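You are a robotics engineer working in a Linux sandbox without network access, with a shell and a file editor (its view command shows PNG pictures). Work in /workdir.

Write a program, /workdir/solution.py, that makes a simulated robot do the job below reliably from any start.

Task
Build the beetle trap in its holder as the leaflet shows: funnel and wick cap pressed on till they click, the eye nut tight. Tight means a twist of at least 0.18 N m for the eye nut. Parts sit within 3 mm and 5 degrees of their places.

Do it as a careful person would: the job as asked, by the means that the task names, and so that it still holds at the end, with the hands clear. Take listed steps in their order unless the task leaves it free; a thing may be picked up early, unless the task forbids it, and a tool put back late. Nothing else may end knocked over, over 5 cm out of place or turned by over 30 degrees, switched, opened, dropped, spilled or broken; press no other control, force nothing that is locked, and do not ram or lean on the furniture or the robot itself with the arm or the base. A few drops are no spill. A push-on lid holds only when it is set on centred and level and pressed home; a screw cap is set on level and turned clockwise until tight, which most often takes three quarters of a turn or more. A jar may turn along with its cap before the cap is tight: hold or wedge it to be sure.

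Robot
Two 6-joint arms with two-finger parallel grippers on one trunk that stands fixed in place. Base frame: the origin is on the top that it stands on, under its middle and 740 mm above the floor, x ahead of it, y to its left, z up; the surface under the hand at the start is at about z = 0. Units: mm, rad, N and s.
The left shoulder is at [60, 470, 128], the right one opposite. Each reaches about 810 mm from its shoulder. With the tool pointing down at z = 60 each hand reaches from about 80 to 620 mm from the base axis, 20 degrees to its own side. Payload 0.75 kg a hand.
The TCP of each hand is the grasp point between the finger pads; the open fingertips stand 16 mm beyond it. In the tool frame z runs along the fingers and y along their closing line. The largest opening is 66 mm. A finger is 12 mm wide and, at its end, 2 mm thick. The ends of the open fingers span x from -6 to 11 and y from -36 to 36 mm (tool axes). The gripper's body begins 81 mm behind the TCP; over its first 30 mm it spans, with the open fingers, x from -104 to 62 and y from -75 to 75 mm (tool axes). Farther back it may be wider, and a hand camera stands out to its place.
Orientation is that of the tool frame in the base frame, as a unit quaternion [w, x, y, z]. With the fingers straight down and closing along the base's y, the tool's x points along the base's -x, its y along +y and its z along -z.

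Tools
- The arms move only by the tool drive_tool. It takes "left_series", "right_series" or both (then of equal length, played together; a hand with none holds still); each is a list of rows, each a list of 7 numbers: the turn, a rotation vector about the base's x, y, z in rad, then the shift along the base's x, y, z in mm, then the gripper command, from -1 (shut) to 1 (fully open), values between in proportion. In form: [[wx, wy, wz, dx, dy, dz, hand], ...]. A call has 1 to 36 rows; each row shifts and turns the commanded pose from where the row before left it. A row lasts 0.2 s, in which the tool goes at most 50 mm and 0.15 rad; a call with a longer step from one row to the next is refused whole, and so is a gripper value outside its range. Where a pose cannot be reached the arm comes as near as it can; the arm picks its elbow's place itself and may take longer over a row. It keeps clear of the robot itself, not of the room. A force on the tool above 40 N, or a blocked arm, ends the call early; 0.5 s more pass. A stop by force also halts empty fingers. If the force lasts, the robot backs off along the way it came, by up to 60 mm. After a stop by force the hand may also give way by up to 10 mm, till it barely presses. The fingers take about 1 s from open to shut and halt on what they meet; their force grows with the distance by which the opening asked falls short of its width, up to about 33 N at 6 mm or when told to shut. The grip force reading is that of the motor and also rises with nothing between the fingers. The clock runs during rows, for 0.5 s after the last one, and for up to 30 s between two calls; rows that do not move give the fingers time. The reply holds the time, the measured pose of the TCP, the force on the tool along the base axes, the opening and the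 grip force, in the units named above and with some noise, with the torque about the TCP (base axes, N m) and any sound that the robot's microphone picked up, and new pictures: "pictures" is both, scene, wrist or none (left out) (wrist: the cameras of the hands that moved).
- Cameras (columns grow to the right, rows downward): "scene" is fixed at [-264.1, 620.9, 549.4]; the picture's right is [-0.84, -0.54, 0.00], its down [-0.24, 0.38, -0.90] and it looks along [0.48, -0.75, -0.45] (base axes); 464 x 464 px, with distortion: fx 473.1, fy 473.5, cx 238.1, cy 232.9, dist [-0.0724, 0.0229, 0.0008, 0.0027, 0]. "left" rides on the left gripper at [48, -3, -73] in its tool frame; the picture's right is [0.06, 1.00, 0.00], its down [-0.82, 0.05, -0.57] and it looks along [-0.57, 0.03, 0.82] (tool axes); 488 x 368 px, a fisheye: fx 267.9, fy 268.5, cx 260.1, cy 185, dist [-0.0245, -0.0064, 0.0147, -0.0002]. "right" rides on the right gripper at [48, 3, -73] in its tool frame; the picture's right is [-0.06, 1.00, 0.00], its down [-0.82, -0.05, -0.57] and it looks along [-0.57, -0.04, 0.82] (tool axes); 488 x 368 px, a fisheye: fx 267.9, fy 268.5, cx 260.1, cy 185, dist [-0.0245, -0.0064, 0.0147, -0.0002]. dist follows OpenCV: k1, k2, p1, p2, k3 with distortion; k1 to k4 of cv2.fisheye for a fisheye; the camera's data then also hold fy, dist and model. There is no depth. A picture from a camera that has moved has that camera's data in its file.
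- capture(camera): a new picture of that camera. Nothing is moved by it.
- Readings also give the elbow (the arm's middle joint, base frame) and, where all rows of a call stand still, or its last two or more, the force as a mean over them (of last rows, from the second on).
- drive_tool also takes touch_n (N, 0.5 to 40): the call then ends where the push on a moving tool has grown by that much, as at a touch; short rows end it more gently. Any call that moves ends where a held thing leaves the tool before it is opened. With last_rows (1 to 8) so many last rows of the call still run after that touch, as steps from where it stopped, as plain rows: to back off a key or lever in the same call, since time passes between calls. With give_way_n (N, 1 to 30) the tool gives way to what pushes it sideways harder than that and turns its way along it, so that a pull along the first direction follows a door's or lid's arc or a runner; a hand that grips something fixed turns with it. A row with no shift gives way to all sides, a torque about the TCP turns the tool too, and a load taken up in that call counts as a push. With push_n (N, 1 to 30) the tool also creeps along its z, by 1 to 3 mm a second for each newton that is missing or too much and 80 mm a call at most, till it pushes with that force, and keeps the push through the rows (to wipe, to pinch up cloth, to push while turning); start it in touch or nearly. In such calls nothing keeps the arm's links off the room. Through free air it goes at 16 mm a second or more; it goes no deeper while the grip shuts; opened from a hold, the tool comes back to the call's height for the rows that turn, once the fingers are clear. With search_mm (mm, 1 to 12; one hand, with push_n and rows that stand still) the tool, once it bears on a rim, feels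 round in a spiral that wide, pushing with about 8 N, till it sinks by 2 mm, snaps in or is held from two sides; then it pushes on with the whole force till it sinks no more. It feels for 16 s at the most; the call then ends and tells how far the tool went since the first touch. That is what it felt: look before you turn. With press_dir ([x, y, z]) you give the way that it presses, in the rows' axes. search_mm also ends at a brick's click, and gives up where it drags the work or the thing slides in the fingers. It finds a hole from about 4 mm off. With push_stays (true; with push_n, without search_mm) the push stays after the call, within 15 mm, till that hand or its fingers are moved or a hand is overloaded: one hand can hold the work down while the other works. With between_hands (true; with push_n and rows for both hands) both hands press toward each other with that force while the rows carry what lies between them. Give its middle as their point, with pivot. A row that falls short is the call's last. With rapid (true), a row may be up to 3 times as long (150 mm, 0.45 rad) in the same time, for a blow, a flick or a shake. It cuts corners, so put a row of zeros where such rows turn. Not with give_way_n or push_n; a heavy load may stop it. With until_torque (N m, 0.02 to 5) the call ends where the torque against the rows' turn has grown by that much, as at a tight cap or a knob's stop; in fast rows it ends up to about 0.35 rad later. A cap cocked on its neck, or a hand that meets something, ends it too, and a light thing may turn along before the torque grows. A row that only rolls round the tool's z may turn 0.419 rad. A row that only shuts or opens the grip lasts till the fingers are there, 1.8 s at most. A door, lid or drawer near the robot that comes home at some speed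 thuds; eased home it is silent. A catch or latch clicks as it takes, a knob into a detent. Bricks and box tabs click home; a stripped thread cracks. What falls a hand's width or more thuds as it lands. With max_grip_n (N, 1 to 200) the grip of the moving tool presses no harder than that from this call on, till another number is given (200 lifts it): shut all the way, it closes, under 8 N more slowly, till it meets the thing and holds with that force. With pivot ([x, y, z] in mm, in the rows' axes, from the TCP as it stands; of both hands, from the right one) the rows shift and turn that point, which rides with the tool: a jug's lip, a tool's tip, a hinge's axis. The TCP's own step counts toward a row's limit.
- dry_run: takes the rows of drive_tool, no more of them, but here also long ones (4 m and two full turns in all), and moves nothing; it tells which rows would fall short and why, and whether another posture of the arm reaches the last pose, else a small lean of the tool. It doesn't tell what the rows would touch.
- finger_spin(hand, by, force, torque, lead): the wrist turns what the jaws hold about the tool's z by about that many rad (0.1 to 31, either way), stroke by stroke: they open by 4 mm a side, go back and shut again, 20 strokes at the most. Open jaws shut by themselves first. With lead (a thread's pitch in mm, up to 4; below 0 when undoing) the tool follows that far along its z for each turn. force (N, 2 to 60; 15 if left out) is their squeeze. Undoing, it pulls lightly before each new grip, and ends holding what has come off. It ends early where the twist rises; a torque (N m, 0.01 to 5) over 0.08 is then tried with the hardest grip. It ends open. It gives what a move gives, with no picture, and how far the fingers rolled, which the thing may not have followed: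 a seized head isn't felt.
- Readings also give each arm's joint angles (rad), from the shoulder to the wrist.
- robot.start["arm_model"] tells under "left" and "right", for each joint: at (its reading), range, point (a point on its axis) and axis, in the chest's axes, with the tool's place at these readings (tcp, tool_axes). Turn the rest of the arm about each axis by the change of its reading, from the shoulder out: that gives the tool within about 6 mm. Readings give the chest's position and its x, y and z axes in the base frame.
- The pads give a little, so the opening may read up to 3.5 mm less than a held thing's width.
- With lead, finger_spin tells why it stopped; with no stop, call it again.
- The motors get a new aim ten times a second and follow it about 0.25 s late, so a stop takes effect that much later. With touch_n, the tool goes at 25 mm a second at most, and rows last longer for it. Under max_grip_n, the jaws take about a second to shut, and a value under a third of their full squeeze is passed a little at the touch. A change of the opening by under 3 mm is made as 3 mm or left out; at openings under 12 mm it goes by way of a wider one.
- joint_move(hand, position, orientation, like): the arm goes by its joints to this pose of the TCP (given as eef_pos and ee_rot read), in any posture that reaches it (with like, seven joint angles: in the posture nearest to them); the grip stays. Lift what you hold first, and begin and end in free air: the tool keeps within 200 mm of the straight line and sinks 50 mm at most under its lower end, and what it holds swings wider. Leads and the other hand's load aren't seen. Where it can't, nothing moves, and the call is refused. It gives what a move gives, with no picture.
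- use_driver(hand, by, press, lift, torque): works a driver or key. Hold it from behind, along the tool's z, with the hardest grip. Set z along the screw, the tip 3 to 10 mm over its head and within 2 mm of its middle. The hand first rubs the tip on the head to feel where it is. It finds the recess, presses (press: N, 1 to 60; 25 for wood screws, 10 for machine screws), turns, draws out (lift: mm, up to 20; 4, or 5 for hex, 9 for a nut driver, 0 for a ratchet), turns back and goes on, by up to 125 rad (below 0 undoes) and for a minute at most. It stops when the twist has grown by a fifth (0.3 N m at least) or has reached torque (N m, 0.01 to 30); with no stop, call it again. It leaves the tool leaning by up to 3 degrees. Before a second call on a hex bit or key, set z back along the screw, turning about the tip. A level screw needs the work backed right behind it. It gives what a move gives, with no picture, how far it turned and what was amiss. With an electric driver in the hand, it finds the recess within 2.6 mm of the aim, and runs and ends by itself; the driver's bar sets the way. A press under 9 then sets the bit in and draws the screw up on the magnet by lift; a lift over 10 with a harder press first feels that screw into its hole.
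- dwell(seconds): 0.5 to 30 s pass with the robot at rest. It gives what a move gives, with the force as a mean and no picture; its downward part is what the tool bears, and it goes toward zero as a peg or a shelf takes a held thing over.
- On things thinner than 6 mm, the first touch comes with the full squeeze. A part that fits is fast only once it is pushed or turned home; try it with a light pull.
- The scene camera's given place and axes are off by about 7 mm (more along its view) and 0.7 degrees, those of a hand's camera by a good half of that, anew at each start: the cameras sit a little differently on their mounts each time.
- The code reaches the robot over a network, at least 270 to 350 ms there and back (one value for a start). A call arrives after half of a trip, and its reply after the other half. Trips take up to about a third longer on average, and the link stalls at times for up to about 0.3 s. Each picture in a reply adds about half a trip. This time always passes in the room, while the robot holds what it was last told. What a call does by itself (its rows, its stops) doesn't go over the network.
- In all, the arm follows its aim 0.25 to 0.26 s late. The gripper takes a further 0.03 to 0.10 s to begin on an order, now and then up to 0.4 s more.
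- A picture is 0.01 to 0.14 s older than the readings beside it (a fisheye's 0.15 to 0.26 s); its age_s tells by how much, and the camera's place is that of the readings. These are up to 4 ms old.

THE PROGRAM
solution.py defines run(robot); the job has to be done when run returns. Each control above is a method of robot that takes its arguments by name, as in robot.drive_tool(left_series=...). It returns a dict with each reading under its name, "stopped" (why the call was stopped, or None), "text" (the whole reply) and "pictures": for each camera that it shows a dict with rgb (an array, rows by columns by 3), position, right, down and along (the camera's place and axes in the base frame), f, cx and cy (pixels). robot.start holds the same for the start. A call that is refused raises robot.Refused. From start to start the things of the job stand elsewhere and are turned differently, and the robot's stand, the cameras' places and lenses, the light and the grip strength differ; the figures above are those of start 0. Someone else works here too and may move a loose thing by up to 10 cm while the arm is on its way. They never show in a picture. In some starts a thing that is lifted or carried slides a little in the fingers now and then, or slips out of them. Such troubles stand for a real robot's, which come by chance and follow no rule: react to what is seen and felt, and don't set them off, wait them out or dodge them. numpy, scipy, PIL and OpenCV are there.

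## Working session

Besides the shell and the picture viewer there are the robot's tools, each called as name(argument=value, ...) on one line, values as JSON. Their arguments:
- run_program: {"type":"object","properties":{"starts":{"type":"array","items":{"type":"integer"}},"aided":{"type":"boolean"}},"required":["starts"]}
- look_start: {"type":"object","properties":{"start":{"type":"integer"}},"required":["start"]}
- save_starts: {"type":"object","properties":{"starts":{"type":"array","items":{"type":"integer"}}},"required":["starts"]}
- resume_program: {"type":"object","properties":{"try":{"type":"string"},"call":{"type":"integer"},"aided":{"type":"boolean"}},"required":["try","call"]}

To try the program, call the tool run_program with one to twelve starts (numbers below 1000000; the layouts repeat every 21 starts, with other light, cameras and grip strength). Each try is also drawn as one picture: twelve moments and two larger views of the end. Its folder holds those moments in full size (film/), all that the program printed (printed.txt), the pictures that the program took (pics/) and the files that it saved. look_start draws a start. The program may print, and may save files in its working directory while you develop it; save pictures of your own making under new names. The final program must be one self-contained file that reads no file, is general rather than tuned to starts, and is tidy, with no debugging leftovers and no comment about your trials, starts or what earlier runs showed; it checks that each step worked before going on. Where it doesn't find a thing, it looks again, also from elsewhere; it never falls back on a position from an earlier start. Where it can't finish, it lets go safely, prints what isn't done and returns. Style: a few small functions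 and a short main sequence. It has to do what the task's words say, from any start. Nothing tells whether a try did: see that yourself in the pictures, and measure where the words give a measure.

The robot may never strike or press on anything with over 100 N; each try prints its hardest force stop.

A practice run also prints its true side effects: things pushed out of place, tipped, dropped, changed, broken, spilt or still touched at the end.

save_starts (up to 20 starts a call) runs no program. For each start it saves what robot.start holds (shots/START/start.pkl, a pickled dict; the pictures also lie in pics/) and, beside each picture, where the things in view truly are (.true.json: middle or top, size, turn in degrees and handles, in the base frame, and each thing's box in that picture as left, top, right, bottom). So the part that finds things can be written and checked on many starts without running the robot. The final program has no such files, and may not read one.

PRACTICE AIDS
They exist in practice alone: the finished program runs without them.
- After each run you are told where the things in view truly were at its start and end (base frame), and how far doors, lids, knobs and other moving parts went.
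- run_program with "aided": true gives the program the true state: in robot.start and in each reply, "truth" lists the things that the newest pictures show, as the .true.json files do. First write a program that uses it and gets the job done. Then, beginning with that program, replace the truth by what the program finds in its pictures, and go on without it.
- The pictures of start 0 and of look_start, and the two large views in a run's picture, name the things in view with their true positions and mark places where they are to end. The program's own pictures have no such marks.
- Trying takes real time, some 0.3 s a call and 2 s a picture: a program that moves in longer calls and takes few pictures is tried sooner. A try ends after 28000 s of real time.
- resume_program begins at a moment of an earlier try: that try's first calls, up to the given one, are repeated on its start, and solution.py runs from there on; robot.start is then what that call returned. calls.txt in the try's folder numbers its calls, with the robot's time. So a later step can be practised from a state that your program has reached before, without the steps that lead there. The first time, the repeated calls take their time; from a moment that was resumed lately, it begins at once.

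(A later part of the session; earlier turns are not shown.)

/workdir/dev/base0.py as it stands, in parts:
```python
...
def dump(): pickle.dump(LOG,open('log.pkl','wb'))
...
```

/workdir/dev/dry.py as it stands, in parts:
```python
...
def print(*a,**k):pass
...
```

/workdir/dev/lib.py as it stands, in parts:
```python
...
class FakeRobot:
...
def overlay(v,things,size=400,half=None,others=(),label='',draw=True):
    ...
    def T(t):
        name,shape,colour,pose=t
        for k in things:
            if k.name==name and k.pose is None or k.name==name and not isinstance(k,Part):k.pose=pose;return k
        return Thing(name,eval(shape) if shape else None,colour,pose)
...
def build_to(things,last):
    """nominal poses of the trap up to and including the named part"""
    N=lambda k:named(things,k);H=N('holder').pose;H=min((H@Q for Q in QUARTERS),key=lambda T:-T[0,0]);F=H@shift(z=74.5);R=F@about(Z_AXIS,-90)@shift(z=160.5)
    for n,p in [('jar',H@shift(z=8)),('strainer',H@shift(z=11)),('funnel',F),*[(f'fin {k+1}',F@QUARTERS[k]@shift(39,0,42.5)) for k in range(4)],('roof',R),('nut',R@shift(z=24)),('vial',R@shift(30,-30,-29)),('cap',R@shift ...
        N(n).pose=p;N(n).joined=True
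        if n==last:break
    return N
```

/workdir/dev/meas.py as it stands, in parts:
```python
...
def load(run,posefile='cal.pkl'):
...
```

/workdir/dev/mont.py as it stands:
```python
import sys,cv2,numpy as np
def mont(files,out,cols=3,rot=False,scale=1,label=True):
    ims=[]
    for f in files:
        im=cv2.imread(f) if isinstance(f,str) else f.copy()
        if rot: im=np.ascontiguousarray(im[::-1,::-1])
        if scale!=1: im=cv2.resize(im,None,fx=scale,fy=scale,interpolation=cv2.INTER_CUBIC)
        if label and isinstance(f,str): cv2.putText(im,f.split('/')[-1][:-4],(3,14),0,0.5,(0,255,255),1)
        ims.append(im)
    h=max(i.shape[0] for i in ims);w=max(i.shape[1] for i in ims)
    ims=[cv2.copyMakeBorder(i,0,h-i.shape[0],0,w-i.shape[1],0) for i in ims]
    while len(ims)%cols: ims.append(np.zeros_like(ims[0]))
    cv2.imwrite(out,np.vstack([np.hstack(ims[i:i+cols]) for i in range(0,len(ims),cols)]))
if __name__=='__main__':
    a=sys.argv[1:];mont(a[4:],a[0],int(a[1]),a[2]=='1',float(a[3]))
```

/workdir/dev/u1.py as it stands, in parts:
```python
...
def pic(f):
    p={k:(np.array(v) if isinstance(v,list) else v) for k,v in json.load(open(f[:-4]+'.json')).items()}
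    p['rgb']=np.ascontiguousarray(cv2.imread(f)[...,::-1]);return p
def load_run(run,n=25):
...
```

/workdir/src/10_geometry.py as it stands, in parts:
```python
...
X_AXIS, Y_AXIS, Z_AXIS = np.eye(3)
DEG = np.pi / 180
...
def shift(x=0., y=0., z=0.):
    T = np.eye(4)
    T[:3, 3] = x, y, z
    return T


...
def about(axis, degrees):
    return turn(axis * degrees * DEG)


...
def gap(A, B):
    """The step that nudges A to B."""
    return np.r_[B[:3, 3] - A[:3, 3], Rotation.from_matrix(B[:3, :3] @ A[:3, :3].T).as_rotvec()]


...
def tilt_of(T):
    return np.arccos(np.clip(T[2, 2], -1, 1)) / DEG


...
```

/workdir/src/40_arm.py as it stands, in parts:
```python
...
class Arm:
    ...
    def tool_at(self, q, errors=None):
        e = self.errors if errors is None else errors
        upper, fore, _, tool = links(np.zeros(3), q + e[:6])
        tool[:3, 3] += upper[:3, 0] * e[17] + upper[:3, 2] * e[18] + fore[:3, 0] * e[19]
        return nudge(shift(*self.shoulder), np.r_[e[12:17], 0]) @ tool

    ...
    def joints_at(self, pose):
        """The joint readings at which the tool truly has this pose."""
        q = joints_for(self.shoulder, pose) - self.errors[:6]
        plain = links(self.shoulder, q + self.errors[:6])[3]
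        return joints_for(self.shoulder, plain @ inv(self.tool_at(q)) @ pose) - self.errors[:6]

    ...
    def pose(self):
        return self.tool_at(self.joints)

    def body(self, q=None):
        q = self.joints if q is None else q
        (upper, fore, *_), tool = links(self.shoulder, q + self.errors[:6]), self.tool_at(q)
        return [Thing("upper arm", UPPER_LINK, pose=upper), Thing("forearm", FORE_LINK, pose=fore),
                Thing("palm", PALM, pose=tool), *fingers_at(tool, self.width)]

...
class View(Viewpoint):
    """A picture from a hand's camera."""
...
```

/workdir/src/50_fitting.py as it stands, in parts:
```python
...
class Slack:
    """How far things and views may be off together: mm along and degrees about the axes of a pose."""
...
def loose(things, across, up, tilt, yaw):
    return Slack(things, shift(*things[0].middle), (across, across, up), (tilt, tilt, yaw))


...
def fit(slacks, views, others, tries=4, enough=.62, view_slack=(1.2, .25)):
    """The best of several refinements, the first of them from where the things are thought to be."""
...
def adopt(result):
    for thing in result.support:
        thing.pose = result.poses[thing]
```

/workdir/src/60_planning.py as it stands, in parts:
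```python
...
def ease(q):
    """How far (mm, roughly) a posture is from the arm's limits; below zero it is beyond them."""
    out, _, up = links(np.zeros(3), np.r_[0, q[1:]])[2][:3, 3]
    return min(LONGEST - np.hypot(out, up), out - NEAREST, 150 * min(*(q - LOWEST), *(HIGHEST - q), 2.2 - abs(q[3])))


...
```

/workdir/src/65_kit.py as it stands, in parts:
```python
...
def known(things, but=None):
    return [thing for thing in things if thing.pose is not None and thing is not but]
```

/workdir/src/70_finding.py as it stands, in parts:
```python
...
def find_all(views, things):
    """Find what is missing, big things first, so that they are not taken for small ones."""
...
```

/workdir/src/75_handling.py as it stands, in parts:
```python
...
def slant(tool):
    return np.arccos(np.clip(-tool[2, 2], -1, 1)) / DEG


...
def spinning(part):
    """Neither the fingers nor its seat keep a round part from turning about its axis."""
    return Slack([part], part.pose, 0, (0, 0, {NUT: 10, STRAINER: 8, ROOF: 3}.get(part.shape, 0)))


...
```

```bash
cd /workdir; cat src/65_kit.py; grep -n "NUT" src/25_parts.py; grep -n "def observe" -A45 src/*.py | cut -d- -f3- | head -90
```

```text
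# ---------------------------------------------------------------- the kit

Grip = collections.namedtuple("Grip", "pose width cost")


def pinches(point, width, yaws, leans, depth=4., cost=0.):
    """Grips in a part's axes: the pads meet at the point, and the hand leans by so many degrees."""
    return [Grip(shift(*point) @ about(Z_AXIS, yaw) @ DOWN @ about(Y_AXIS, lean) @ shift(-3, 0, -depth), width, cost)
            for yaw in yaws for lean in leans]


def opening(grip):
    return min(OPEN, grip.width + 13)


def reachable(shape, grips):
    """Those of the grips that the open hand gets to without touching the shape."""
    tree = cKDTree(shape.cloud)
    return [grip for grip in grips if all(
        tree.query(carry(grip.pose @ shift(z=back), hand_points(opening(grip))[0]), distance_upper_bound=3)[0].min() > 2
        for back in (0, -15, -30))]


class Part(Thing):
    """rests: how it usually lies about; falls: how else it may land; stands: how it may be set down."""

    def __init__(self, name, shape, colour, sure, grips, rests, falls=(), stands=None, squeeze=200, spare_grips=()):
        super().__init__(name, shape, colour, sure=sure)
        self.grips, self.spare_grips, self.squeeze = reachable(shape, grips), spare_grips, squeeze
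        self.rests, self.falls = ([resting(shape, *lie) for lie in lies] for lies in (rests, falls))
        self.stands = self.rests[:1] if stands is None else [resting(shape, *lie) for lie in stands]
        self.round = shape in (VIAL, CAP, NUT, ROOF)


def make_fin(name, slot):
    grips = [grip for x, z in ((-18, 112), (2, 112), (23, 112), (18, 88), (-15, 70), (2, 62), (18, 52))
             for grip in pinches((x, 0, z), 3., (0, 180), range(-95, 96, 10), 0.)]
    by_edges = [Grip(frame(way * Z_AXIS, side * Y_AXIS, (-4.75, 0, 21)) @ shift(-3, 0, -14), 56.5, 5.)
                for way in (1, -1) for side in (1, -1)]
    spares = [grip for x, z, lean in ((-16, 20, 180), (14, 60, 95), (-14, 60, -95), (0, 108, 0))
              for grip in pinches((x, 0, z), 3., (0,), (lean,), 0.) + pinches((x, 0, z), 3., (180,), (-lean,), 0.)]
    fin = Part(name, FIN, "red", .42, grips + by_edges, [], [(90,), (-90,)], [], spare_grips=spares)
    fin.slot = slot
    return fin


def make_roof():
    """Upside down, it is taken between rim and vial hole, or by the rim, and turned over from hand to hand."""
    by_knob = pinches((0, 0, 20), 32., range(0, 360, 20), range(-30, 31, 10), 11.)
    by_faces = [Grip(about(Z_AXIS, angle) @ frame(way * Y_AXIS, -X_AXIS, (72, 0, 6)) @ shift(-3), 12., 0.)
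                for angle in (135, 75, 195) for way in (1, -1)]
    roof = Part("roof", ROOF, "red", .42, by_knob, [(0,)], [(180,)], spare_grips=by_faces)
    roof.grips += pinches((45.2, -45.2, 9.5), 29., (45, 225), (165, 180, 195), 12.5)
    for angle in range(0, 360, 45):
        roof.grips += pinches(carry(about(Z_AXIS, angle), (0, 77, 3)), 3.7, (angle, angle + 180), (180,), 12., 4.)
    return roof


def make_nut():
    grips = (pinches((0, 0, 9.5), 20., (0, 180), range(-20, 21, 5), 9.)
             + pinches((0, 0, 9.5), 20., (90, 270), [*range(-130, -39, 5), *range(40, 131, 5)], 9.)
             + pinches((0, 0, 9.5), 20., (70, 110, 250, 290), [*range(-120, -39, 10), *range(40, 121, 10)], 11., 3.))
    by_eye = [grip for x in (-12.8, 12.8) for grip in pinches((x, 0, 32.5), 6.2, (90, 270), (-76, 76), 11.5, 6.)]
    return Part("nut", NUT, "pale", .52, grips + by_eye, [(104,), (0,)])


def make_cap():
    grips = (pinches((0, 0, 8.5), 22., range(0, 360, 30), range(-30, 31, 10), 11.)
             + pinches((0, 0, 8), 22., range(0, 360, 30), (-130, -50, 50, 130), 11., 1.))
    return Part("cap", CAP, "pale", .58, grips, [(0,)], [(90,), (157,)], [(0,), (90,)])


def make_parts():
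    square, round_, upright = range(0, 360, 90), range(0, 360, 30), [(0,)]
    cap, nut = make_cap(), make_nut()
    cap.twin, nut.twin = nut, cap
    return [
        make_roof(),
        *[make_fin(f"fin {k}", slot) for k, slot in enumerate(SLOTS, 1)],
        Part("funnel", FUNNEL, "red", .42, pinches((0, 0, 125), 20.6, square, range(-90, 91, 15), 0.),
             [(0,), (54,)], [(117, 0), (117, 30), (117, 60)]),
        Part("jar", JAR, "pale", .42, pinches((0, 0, 58), 54., square, range(-60, 61, 15))
             + pinches((0, 0, 38), 54., square, (-135, 135), cost=3.), upright, [(90,), (180,)], [(0,), (90,)], 20),
        Part("strainer", STRAINER, "pale", .43, pinches((0, 0, 53), 9.4, round_, range(-40, 41, 10), 10.)
             + pinches((0, 0, 47), 9.4, round_, (-75, -60, 60, 75), 12., 1.), upright, [(110,)]),
        cap, nut,
        Part("vial", VIAL, "amber", .3, pinches((0, 0, 46), 26., round_, range(-60, 61, 15), 12.5), upright, [(83,)])]


def fixtures():
    return [Thing("mast foot", MAST_FOOT, pose=shift()), Thing("mast", MAST, pose=shift()),
            Thing("left foot", ARM_FOOT, pose=shift(60, 470)), Thing("right foot", ARM_FOOT, pose=shift(60, -470))]


def named(things, name):
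    return next(thing for thing in things if thing.name == name)


def known(things, but=None):
    return [thing for thing in things if thing.pose is not None and thing is not but]
21:NUT = Shape([rod(10, 0, 18.5), lathe([(12.8 + 3.1 * np.cos(a), 3.1 * np.sin(a)) for a in np.arange(14) * np.pi / 6],
src/60_planning.py:185:def observe(arm, target, slacks, others, count, taken, avoid):
    """Pictures from where they best tell how the first thing with slack lies to the second, or to the table."""
    part, base = (things_in(slacks) + [None])[:2]
    points = np.repeat(carry(part.pose, part.shape.core), 3, 0)
    directions = np.tile(np.eye(3), (len(part.shape.core), 1))
    G = np.hstack([((part in s.members) - (base in s.members)) * s.slopes(points, directions) for s in slacks])
    told = np.eye(6 * len(slacks)) + sum(worth(view, slacks, others) for view in taken)
    places = list(viewpoints(arm, target, (130, 190), avoid))
    if len(places) < 6:
        places += viewpoints(arm, target, (160, 220, 260), avoid)
    offers, views = {place: worth(place, slacks, others) for place in places}, []
    while offers and len(views) < count:
        now = arm.joints
        place = min(offers, key=lambda p: np.log(np.trace(np.linalg.solve(told + offers[p], G.T @ G)))
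                    + effort(now, p.joints) / 3000 + sum(200 / (50 + effort(v.joints, p.joints)) / 4 for v in views))
        offer = offers.pop(place)
        with contextlib.suppress(NoWay):
            views.append(look_from(arm, place.joints))
            told += offer
    return views


def look_from(arm, posture):
    if arm.load:
        raise NoWay(f"the {arm.side} hand is full")
    arm.fingers = 1.
    travel(arm, posture)
    return arm.look()
```

save_starts(starts=[225])

```text
shots/225: start.pkl, pics/000_scene.true.json, pics/000_right.true.json, pics/000_left.true.json
```

```bash
cd /workdir; grep -n "^class View" -A62 src/*.py | cut -d- -f3-; cat dev/u3.py; cat dev/lib.py
```

```text
src/40_arm.py:200:class Viewpoint:
    """Where a hand's camera is at these joint angles, and what of its picture is free."""

    def __init__(self, arm, joints, width, hands=()):
        self.arm, self.lens, self.joints, self.hands = arm, arm.lens, joints, hands
        self.pose = self.pose_for(arm.errors)
        self.masked = finger_mask(arm, round(width))

    def pose_for(self, errors):
        return self.arm.tool_at(self.joints, errors) @ self.arm.camera_in_tool(errors)

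    def pixels(self, points):
        return self.lens.pixels(carry(inv(self.pose), points))

    def shows(self, uv):
        height, width = self.masked.shape
        x, y = np.clip(uv[..., 0], 0, width - 1).astype(int), np.clip(uv[..., 1], 0, height - 1).astype(int)
        return (x > 3) & (y > 3) & (x < width - 4) & (y < height - 4) & ~self.masked[y, x]


src/40_arm.py:220:class View(Viewpoint):
    """A picture from a hand's camera."""

    def __init__(self, arm, picture, hands=()):
        super().__init__(arm, joints_for(arm.shoulder, camera_pose(picture) @ inv(arm.mount)), arm.width, hands)
        self.rgb = picture["rgb"]

    def smoothed(self):
        return cv2.GaussianBlur(self.rgb.astype(np.float32), (0, 0), .6)

    def light_and_chroma(self):
        log = np.log(self.smoothed() + 8)
        return log[..., 1], log[..., [0, 2]] - log[..., 1:2]

    @functools.lru_cache(8)
    def tones(self):
        return np.sqrt(self.smoothed() + 10)

    @functools.lru_cache(12)
    def bleached(self, colour):
        """Where the sun has washed the colour out."""
        return ramp(self.smoothed()[..., 1], 205, 240) * (colour != "pale")

    @functools.lru_cache(12)
    def likeness(self, colour):
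        """How much each pixel looks like the colour, judged against the wood."""
        light, chroma = self.light_and_chroma()
        r, b = np.moveaxis(chroma - self.arm.wood, 2, 0).astype(np.float32)
        if colour == "amber":
            return ramp(-b, .1, .28) * ramp(r + b, .2, .05)
        redder = r + .2 * ramp(self.smoothed()[..., 0], 190, 240) * ramp(r, -.15, 0)
        red = ramp(redder + 1.5 * b, .42, .62) * ramp(redder, .1, .3)
        if colour == "pale":
            lit = ramp(light - np.median(light[~self.masked][::7]), -1.2, -.8)
            glare = ramp(-r, .1, .16) * ramp(b, .25, .17)
            return ramp(b - r, .13, .27) * ramp(r, .1, 0) * lit * (1 - glare) * (1 - red)
        warm = ramp(r + b, .08, .2) * ramp(r, .08, .18)
        return np.maximum(red, .75 * warm * ramp(r, .15, .35)) if colour == "red" else warm * (1 - red)
"""u3.py RUNS: calibrate (cached unless FRESH) and find on recorded surveys, against the layout's truth"""
import lib
from lib import *
from u1 import load_run
NAMES={'jar':'catch jar','strainer':'drain strainer','fin':'trap fin','roof':'trap roof','vial':'lure vial','funnel':'trap funnel','nut':'eye nut','cap':'wick cap','leaflet':'trap leaflet'}
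def layout_truth(s):
    f=f'/workdir/data/truth{s%21}.pkl'
    if not os.path.exists(f):
        truth={}
        for l in pickle.load(open(f'/workdir/data/s{s%21}/log.pkl','rb')):
            for t in l['reply'].get('truth',[]):truth[(t['name'],tuple(t['centre']) if t['name']=='trap fin' else 0)]=t
        pickle.dump(list(truth.values()),open(f,'wb'))
    return pickle.load(open(f,'rb'))
def load_any(run):
    if os.path.exists(f'/workdir/runs/{run}/show_001.pkl'):
        arms,things,views,d=load_show(run,1)
        for t in things[4:]:t.pose=None
        for a in arms:learn_looks(a,[v for v in views if v.arm is a])
        return arms,things,views
    if os.environ.get('FRESH'):os.system(f'rm -f /workdir/data/cal_{run}.pkl')
    return load_run(run)
if __name__=='__main__':
  for run in sys.argv[1:]:
    run=os.path.basename(run)
    try:arms,things,views=load_any(run)
    except Exception as e:print(run,'ERR',repr(e));continue
    log=[];lib.DBG=lambda *a:log.append('%s %02d'%(a[1][:4],100*a[2]))
    find_all(views,things);bad=[];tr=layout_truth(int(run[9:]))
    for t in things[4:]:
        if t.pose is None:bad.append(t.name+'?');continue
        c=[x['centre'] for x in tr if x['name']==NAMES.get(t.name.split()[0])]
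        if c:
            e=min(np.linalg.norm(x-t.middle) for x in c)
            if e>(20 if t.name=='leaflet' else 6):bad.append('%s:%d'%(t.name,e))
    print(run[:3],run[9:],*log,'|',*bad,flush=True)
"""offline loading of the sources and of recorded runs"""
import pickle,sys,time,glob,os
sys.path.insert(0,'/workdir/dev')
from mont import mont
for f in sorted(glob.glob('/workdir/src/*.py')):exec(compile(open(f).read(),f,'exec'))
np.set_printoptions(precision=2,suppress=True,linewidth=170)
import traceback
DBG=SHOW=CHECKPOINT=KEEP=lambda *a:None
class FakeRobot:
    def __init__(s,start):s.start=start
def load_survey(s,fresh=False):
    L=pickle.load(open(f'/workdir/data/s{s}/log.pkl','rb'));r=FakeRobot(pickle.load(open(f'/workdir/data/s{s}/start.pkl','rb')))
    things=[];arms=[Arm(r,'left',things),Arm(r,'right',things)];arms[0].other,arms[1].other=arms[::-1];views=[View(arms[l['side']=='right'],l['reply']['pictures'][l['side']]) for l in L]
    f=f'/workdir/data/calib{s}.pkl'
    if fresh or not os.path.exists(f):
        calibrate(arms,views);pickle.dump(([a.errors for a in arms],[v.pose for v in views]),open(f,'wb'))
    else:
        E,P=pickle.load(open(f,'rb'))
        for a,e in zip(arms,E):a.errors=e;learn_looks(a,[v for v in views if v.arm is a])
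        for v,p in zip(views,P):v.pose=p
    truth={}
    for l in L:
        for t in l['reply'].get('truth',[]):truth[(t['name'],tuple(t['centre']) if t['name']=='trap fin' else 0)]=t
    return arms,views,list(truth.values())
SHAPES={'catch jar':JAR,'drain strainer':STRAINER,'trap fin':FIN,'trap roof':ROOF,'lure vial':VIAL,'trap funnel':FUNNEL,'eye nut':NUT,'wick cap':CAP}
def overlay(v,things,size=400,half=None,others=(),label='',draw=True):
    uv=[seen_edges(v,t,[*things,*others,*v.hands])[1] for t in things];al=np.vstack(uv)
    if not len(al):al=v.pixels(things[0].middle)[None]
    if half==0:al=uv[0] if len(uv[0]) else al
    c=(al.max(0)+al.min(0))/2;h=half or (al.max(0)-al.min(0)).max()*.55+6
    s=size/(2*h)*(-1 if v.pose[2,1]>0 else 1);M=np.array([[s,0,size/2-s*c[0]],[0,s,size/2-s*c[1]]])
    im=cv2.warpAffine(np.ascontiguousarray(v.rgb[...,::-1]),M,(size,size),flags=cv2.INTER_CUBIC);im=(255*(im/255.)**.75).astype(np.uint8)
    for u,col in zip(uv,itertools.cycle([(255,255,0),(0,255,0),(0,255,255),(255,128,128)])):
        for p in (u@M[:,:2].T+M[:,2])[:9999*draw]:cv2.circle(im,tuple(int(x*8) for x in p),6,col,-1,cv2.LINE_AA,3)
    cv2.putText(im,str(label),(3,14),0,.45,(0,255,255),1);return im
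def true_pose(t):
    n=t['name'];c=t['centre'];T=shift(*c)@about(Z_AXIS,t['yaw'])
    if n=='eye nut':return T@about(X_AXIS,t['tilt'])@shift(0,0,-25.5)
    if t['tilt']>2:return None
    return T@shift(0,0,-t['size'][2]/2)
def load_world(s):
    r=FakeRobot(pickle.load(open(f'/workdir/data/s{s}/start.pkl','rb')));arms,things=set_up(r);st=pickle.load(open(f'/workdir/data/world{s}.pkl','rb'))
    for t in things:t.pose=st['things'].get(t.name)
    for a,e,w in zip(arms,st['errors'],st['wood']):a.errors,a.wood=e,w
    return arms,things
def load_show(run,n):
    """arms, kit things, views, and the record (with slacks, others rebuilt) of a recorded fit or KEEP"""
    d=pickle.load(open(f'/workdir/runs/{run}/show_{n:03d}.pkl','rb'))
    f=f'/workdir/runs/{run}/start.pkl'
    r=FakeRobot(pickle.load(open(f if os.path.exists(f) else '/workdir/data/s0/start.pkl','rb')));arms,things=set_up(r)
    ck=glob.glob(f'/workdir/runs/{run}/ck_*.pkl')
    if ck and not os.path.exists(f):
        for a,x in zip(arms,pickle.load(open(ck[0],'rb'))['arms']):a.lens.__dict__=x['lens'];a.mount=x['mount']
    def T(t):
        name,shape,colour,pose=t
        for k in things:
            if k.name==name and k.pose is None or k.name==name and not isinstance(k,Part):k.pose=pose;return k
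        return Thing(name,eval(shape) if shape else None,colour,pose)
    al=[T(t) for t in d['things']]
    for a in arms:
        if a.side in d['arms']:a.errors,a.wood=d['arms'][a.side]
    views=[]
    for v in d['views']:
        a=arms[v['side']=='right']
        V=View(a,dict(r.start['pictures'][a.side],rgb=v['rgb']),[Thing(t[0],eval(t[1]),None,t[3]) for t in v['hands']]);V.pose=v['pose'];V.joints=v['joints'];V.masked=v['masked'];views.append(V)
    mem=[*al,*views];d['all']=al
    if 'slacks' in d:
        S=[]
        for m,axes,sizes in d['slacks']:
            k=Slack([mem[i] for i in m],axes,0,0);k.sizes=sizes;S.append(k)
        d['slacks']=S;d['others']=[al[i] for i in d['others']];d['result']={mem[i]:p for i,p in d['result'].items()}
    return arms,things,views,d
def build_to(things,last):
    """nominal poses of the trap up to and including the named part"""
    N=lambda k:named(things,k);H=N('holder').pose;H=min((H@Q for Q in QUARTERS),key=lambda T:-T[0,0]);F=H@shift(z=74.5);R=F@about(Z_AXIS,-90)@shift(z=160.5)
    for n,p in [('jar',H@shift(z=8)),('strainer',H@shift(z=11)),('funnel',F),*[(f'fin {k+1}',F@QUARTERS[k]@shift(39,0,42.5)) for k in range(4)],('roof',R),('nut',R@shift(z=24)),('vial',R@shift(30,-30,-29)),('cap',R@shift(30,-30,21))]:
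        N(n).pose=p;N(n).joined=True
        if n==last:break
    return N
```

```bash
cd /workdir/dev; export OMP_NUM_THREADS=1 OPENBLAS_NUM_THREADS=1; cat > w1.py <<'E'
import lib
from lib import *
from u1 import *
run='077_start225';D=f'/workdir/runs/{run}/pics/'
arms,things,views=load_run(run)
c='/workdir/data/w1.pkl'
if not os.path.exists(c):
    find_all(views,things);pickle.dump({t.name:t.pose for t in things},open(c,'wb'))
P=pickle.load(open(c,'rb'))
for t in things:t.pose=P[t.name]
N=build_to(things,'roof')
L,R=arms
def V(n,w=None):
    a=arms['right' in n];a.width=w or (66 if a is R else 18.5)
    return View(a,pic(D+n+'.png'))
if __name__=='__main__':
    print({k:None if p is None else p[:3,3].round() for k,p in P.items()})
    for n in '452 461 471 476 486 491 499 503 514 519 530 535 545 557'.split():
        v=V(n+'_left');T=L.tool_at(v.joints);print(n,T[:3,3],'z',T[:3,2],'y',T[:3,1],round(slant(T),1))
    print(N('roof').pose)
E
grep -n "def width" -B2 -A4 ../src/40_arm.py; grep -n "def body" -A8 ../src/40_arm.py; time python w1.py
```

```text
86:    def body(self, q=None):
87-        q = self.joints if q is None else q
88-        (upper, fore, *_), tool = links(self.shoulder, q + self.errors[:6]), self.tool_at(q)
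89-        return [Thing("upper arm", UPPER_LINK, pose=upper), Thing("forearm", FORE_LINK, pose=fore),
90-                Thing("palm", PALM, pose=tool), *fingers_at(tool, self.width)]
91-
92-    def lead(self, q):
93-        """How far beyond q the soft joints have to aim, against weight and friction."""
94-        reach = np.hypot(*links(np.zeros(3), q)[2][:2, 3])
{'mast foot': array([0., 0., 0.]), 'mast': array([0., 0., 0.]), 'left foot': array([ 60., 470.,   0.]), 'right foot': array([  60., -470.,    0.]), 'roof': array([ 487., -571.,   -1.]), 'fin 1': array([380.,  94.,   7.]), 'fin 2': array([357., 132.,   7.]), 'fin 3': array([334., 171.,   7.]), 'fin 4': array([312., 210.,   7.]), 'funnel': array([ 233., -339.,   18.]), 'jar': array([  79., -228.,   -0.]), 'strainer': array([ 128., -135.,   -0.]), 'cap': array([ 355., -577.,   -0.]), 'nut': array([ 260., -235.,   14.]), 'vial': array([163.,  52.,  -0.]), 'holder': array([ 292., -140.,   -1.]), 'rack': array([346., 152.,  -1.]), 'leaflet': array([621., -43.,  -0.])}
452 [424.81 -11.96  60.32] z [ 0.35 -0.66 -0.66] y [ 0.88  0.47 -0.  ] 48.4
461 [ 294.39 -133.82  292.03] z [ 0.01 -0.81 -0.59] y [-1.   -0.01  0.  ] 53.9
471 [ 285.33 -122.47  293.72] z [-0.28 -0.72 -0.64] y [-0.95  0.32  0.05] 50.4
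476 [ 288.79 -118.98  293.86] z [-0.26 -0.71 -0.65] y [-0.95  0.3   0.05] 49.6
486 [ 291.05 -118.56  316.57] z [-0.23 -0.75 -0.62] y [-0.96  0.27  0.03] 52.0
491 [ 294.4  -126.84  287.86] z [-0.39 -0.76 -0.52] y [-0.9   0.43  0.05] 58.7
499 [ 293.01 -113.55  296.28] z [-0.33 -0.73 -0.6 ] y [-0.92  0.39  0.03] 53.1
503 [ 299.33 -130.74  301.69] z [-0.24 -0.78 -0.58] y [-0.96  0.26  0.05] 54.7
514 [ 294.67 -134.68  285.36] z [-0.26 -0.76 -0.6 ] y [-0.95  0.3   0.03] 53.1
519 [ 299.92 -138.19  282.46] z [-0.21 -0.79 -0.58] y [-0.97  0.22  0.06] 54.4
530 [ 296.68 -131.75  282.28] z [-0.23 -0.8  -0.56] y [-0.96  0.26  0.03] 56.3
535 [ 299.27 -132.93  288.63] z [-0.2  -0.8  -0.56] y [-0.98  0.21  0.05] 55.7
545 [ 290.78 -134.65  289.46] z [ 0.6  -0.56 -0.57] y [-0.67 -0.74  0.03] 55.3
557 [ 285.31 -136.72  281.55] z [ 0.73 -0.41 -0.55] y [-0.47 -0.88  0.03] 56.5
[[  -0.      1.      0.    293.41]
 [  -1.     -0.      0.01 -137.96]
 [   0.01   -0.      1.    233.7 ]
 [   0.      0.      0.      1.  ]]
real	0m31.585s
user	0m30.670s
sys	0m0.305s
```

```bash
cd /workdir/dev; export OMP_NUM_THREADS=1 OPENBLAS_NUM_THREADS=1; cat > w2.py <<'E'
from w1 import *
nut,roof=N('nut'),N('roof')
own=V('461_left');T=L.tool_at(own.joints)
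lb=L.body(own.joints)
v1,v2=V('463_right'),V('466_right');v1.hands=v2.hands=lb;L.width=18.5
# roof from its check
va,vb=V('444_right',44),V('446_left',66);L.width=18.5
r=fit([loose([roof],2,2,1,2)],[va,vb],[],7);adopt(r);print(r.support[roof],roof.pose[:3,3])
g=min(nut.grips,key=lambda g:tilt_of(T@inv(g.pose))+g.cost)
nut.pose=T@inv(g.pose);print('grip',g.cost,g.pose.round(2),nut.pose)
home=nut.pose
others=[t for t in known(things) if t.joined]+lb+[nut]
def slacks():return [Slack([nut],T,(3,.5,3),(.5,6,.5)),spinning(nut),loose([roof],1.5,1,.6,1),Slack([nut,own],T,2,.5)]
ims=[]
def show(r,label):
    keep={m:m.pose for m in r.poses}
    for m,p in r.poses.items():m.pose=p
    ims.extend(overlay(v,[nut,roof],360,0,lb,label) for v in (own,v1,v2))
    print(label,round(r.score,1),round(r.support[nut],2),round(r.support[roof],2),gap(shift(),inv(home)@nut.pose),(inv(roof.pose)@nut.pose)[:3,3])
    for m,p in keep.items():m.pose=p
if __name__=='__main__':
  for k in range(3):show(fit(slacks(),[own,v1,v2],others,7),f'fit{k}')
  for sp in (-30,-20,20,30):
    nut.pose=home@about(Z_AXIS,sp);show(fit(slacks(),[own,v1,v2],others,3),f'spin{sp}')
  mont(ims,'/tmp/m.png',6,scale=.85)
E
time python w2.py
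```

```text
0.8356231939134845 [ 294.52 -139.07  233.83]
grip 0.0 [[-0.   -1.   -0.    0.  ]
 [-0.57  0.   -0.82  9.09]
 [ 0.82  0.   -0.57 12.2 ]
 [ 0.    0.    0.    1.  ]] [[   1.     -0.01    0.    294.47]
 [   0.01    1.     -0.02 -142.68]
 [  -0.      0.02    1.    279.66]
 [   0.      0.      0.      1.  ]]
fit0 193.2 0.58 0.83 [-0.74  0.69  0.61 -0.11 -0.04  0.3 ] [ 2.79 -0.1  46.23]
fit1 175.8 0.45 0.82 [ 0.04  1.06  0.56 -0.09 -0.01  0.18] [ 2.36  0.78 46.17]
fit2 188.8 0.58 0.82 [-0.7   0.88  0.62 -0.1  -0.04  0.3 ] [ 2.6  -0.05 46.24]
spin-30 154.4 0.37 0.82 [-0.93  3.12  1.35  0.02  0.01 -0.04] [ 0.35 -0.2  47.02]
spin-20 165.7 0.45 0.82 [ 0.83  1.45  0.84 -0.08 -0.04  0.19] [ 1.94  1.7  46.47]
spin20 181.3 0.5 0.82 [-0.25  0.75  0.34 -0.11  0.    0.38] [ 2.7   0.47 45.94]
spin30 175.1 0.47 0.82 [-0.74  0.36  0.24 -0.11  0.02  0.4 ] [ 3.11 -0.08 45.83]
real	0m33.125s
user	0m32.870s
sys	0m0.096s
```

View /tmp/m.png

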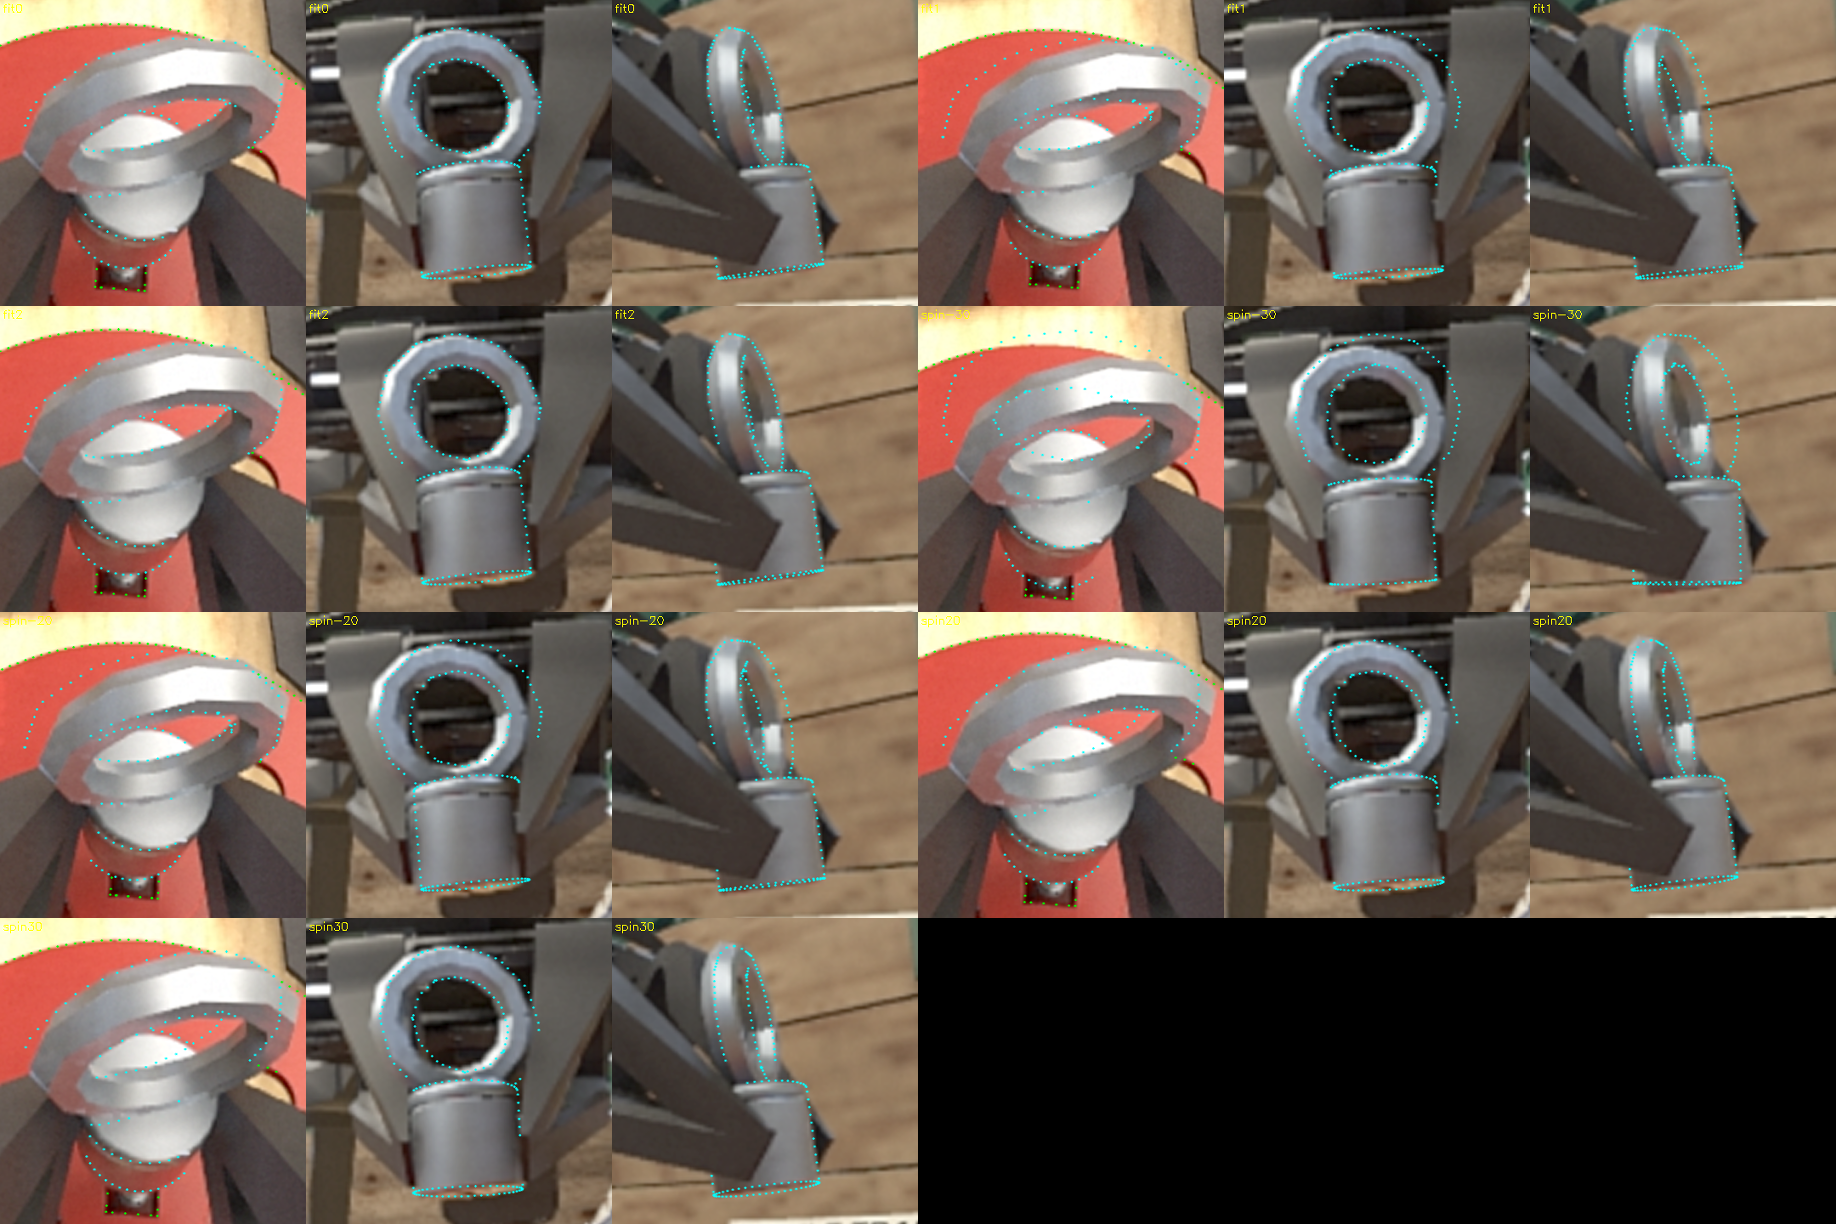

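```bash
cd /workdir/dev; export OMP_NUM_THREADS=1 OPENBLAS_NUM_THREADS=1; cat ../src/30_kinematics.py; cat > w3.py <<'E'
from w1 import *
for n in '452 461 471 476 486 491 499 503 514 519 530 535 545 557'.split():
    v=V(n+'_left');print(n,(v.joints/DEG).round(1),round(ease(v.joints),1))
T=L.tool_at(V('461_left').joints)
for a in range(-30,31,5):
    c=shift(294,-139,0);q=L.joints_at(c@about(Z_AXIS,a)@inv(c)@T);print(a,(q/DEG).round(1),round(ease(q),1))
E
python w3.py
```

```text
# ---------------------------------------------------------------- the arms' geometry

UPPER_ARM, FOREARM, HAND = np.array([59.5, 0., 300.]), 300., 200.
LOWEST = np.array([-2.95, -1.7, .3, -2.95, .2, -2.95])
HIGHEST = np.array([2.95, 1.18, 3.05, 2.95, 2.13, 2.95])
FLANGE = about(Y_AXIS, 90)


def links(shoulder, q):
    """Poses of the upper arm, the forearm, the wrist and the tool."""
    upper = shift(*shoulder) @ turn([0, 0, q[0]]) @ turn([0, q[1], 0])
    fore = upper @ shift(*UPPER_ARM) @ turn([0, q[2] - np.pi / 2, 0])
    wrist = fore @ shift(FOREARM) @ turn([q[3], 0, 0]) @ turn([0, q[4], 0])
    return upper, fore, wrist, wrist @ turn([q[5], 0, 0]) @ shift(HAND) @ FLANGE


def joints_for(shoulder, tool):
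    """Elbow-up joint angles for a tool pose; the arm is stretched towards it if it is too far."""
    w = tool[:3, 3] - HAND * tool[:3, 2] - shoulder
    a, d = np.linalg.norm(UPPER_ARM), np.linalg.norm(w)
    heading, rise = np.arctan2(w[1], w[0]), np.arctan2(w[2], np.hypot(w[0], w[1]))
    up = rise + np.arccos(np.clip((a * a + d * d - FOREARM ** 2) / (2 * a * d), -1, 1))
    out = rise - np.arccos(np.clip((FOREARM ** 2 + d * d - a * a) / (2 * FOREARM * d), -1, 1))
    lean = np.arctan2(UPPER_ARM[2], UPPER_ARM[0]) - up
    M = turn([0, out, 0]) @ turn([0, 0, -heading]) @ tool @ FLANGE.T
    return np.array([heading, lean, np.pi / 2 - lean - out, np.arctan2(M[1, 0], -M[2, 0]),
                     np.arccos(np.clip(M[0, 0], -1, 1)), np.arctan2(M[0, 1], M[0, 2])])


def read_pose(reply, side):
    T = shift(*reply[side + "_eef_pos"])
    T[:3, :3] = Rotation.from_quat(np.roll(reply[side + "_ee_rot"], -1)).as_matrix()
    return T


def camera_pose(picture):
    return frame(picture["right"], picture["along"], picture["position"])
452 [-49.9  31.   91.2 -42.9  15.6  51. ] 10.7
461 [ -62.1   31.    47.9  -27.    55.7 -145.8] 20.9
471 [ -57.9   48.1   14.3  -37.9   85.4 -137.8] -9.6
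476 [ -57.6   47.2   15.6  -37.2   85.4 -138. ] -9.4
486 [ -57.5   45.9   14.6  -37.    83.8 -139.5] -9.6
491 [ -54.8   49.5   17.8  -49.7   82.5 -126.8] -8.8
499 [ -55.5   46.6   18.3  -43.3   85.2 -130.1] -8.7
503 [ -57.    46.1   19.1  -39.8   78.6 -136.8] -8.4
514 [ -57.6   47.    19.8  -39.4   79.  -134.2] -8.2
519 [ -57.9   42.6   29.5  -39.2   71.7 -135.2] -2.1
530 [ -57.3   38.5   38.   -42.9   68.3 -127.9] 6.6
535 [ -57.6   38.8   36.   -40.6   68.4 -132.8] 4.2
545 [-77.2  32.   47.4  34.4  57.5 136.3] 20.1
557 [-81.3  41.1  33.5  45.1  71.7 123.6] 1.5
-30 [ -55.6   52.2   10.7  -46.1   89.1 -126.5] -16.9
-25 [ -56.3   51.7   10.7  -43.2   85.9 -130.5] -16.9
-20 [ -57.2   51.1   10.7  -39.9   82.8 -134.8] -16.9
-15 [ -58.2   41.    30.2  -38.    72.1 -133.1] -1.5
-10 [ -59.4   36.5   38.3  -35.1   65.6 -135.9] 7.0
-5 [ -60.7   33.4   43.9  -31.5   60.2 -140.2] 14.6
0 [ -62.1   31.    47.9  -27.    55.7 -145.8] 20.9
5 [ -63.7   29.3   50.8  -21.6   51.9 -152.6] 26.0
10 [ -65.3   28.    52.9  -15.3   49.  -160.6] 22.0
15 [ -67.    27.3   54.1   -8.1   47.1 -169.5] -1.2
20 [ -68.7   27.    54.6   -0.4   46.4 -178.9] -25.9
25 [-70.4  27.2  54.3   7.3  46.9 171.6] -6.7
30 [-72.1  27.8  53.2  14.7  48.5 162.5] 17.0
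```

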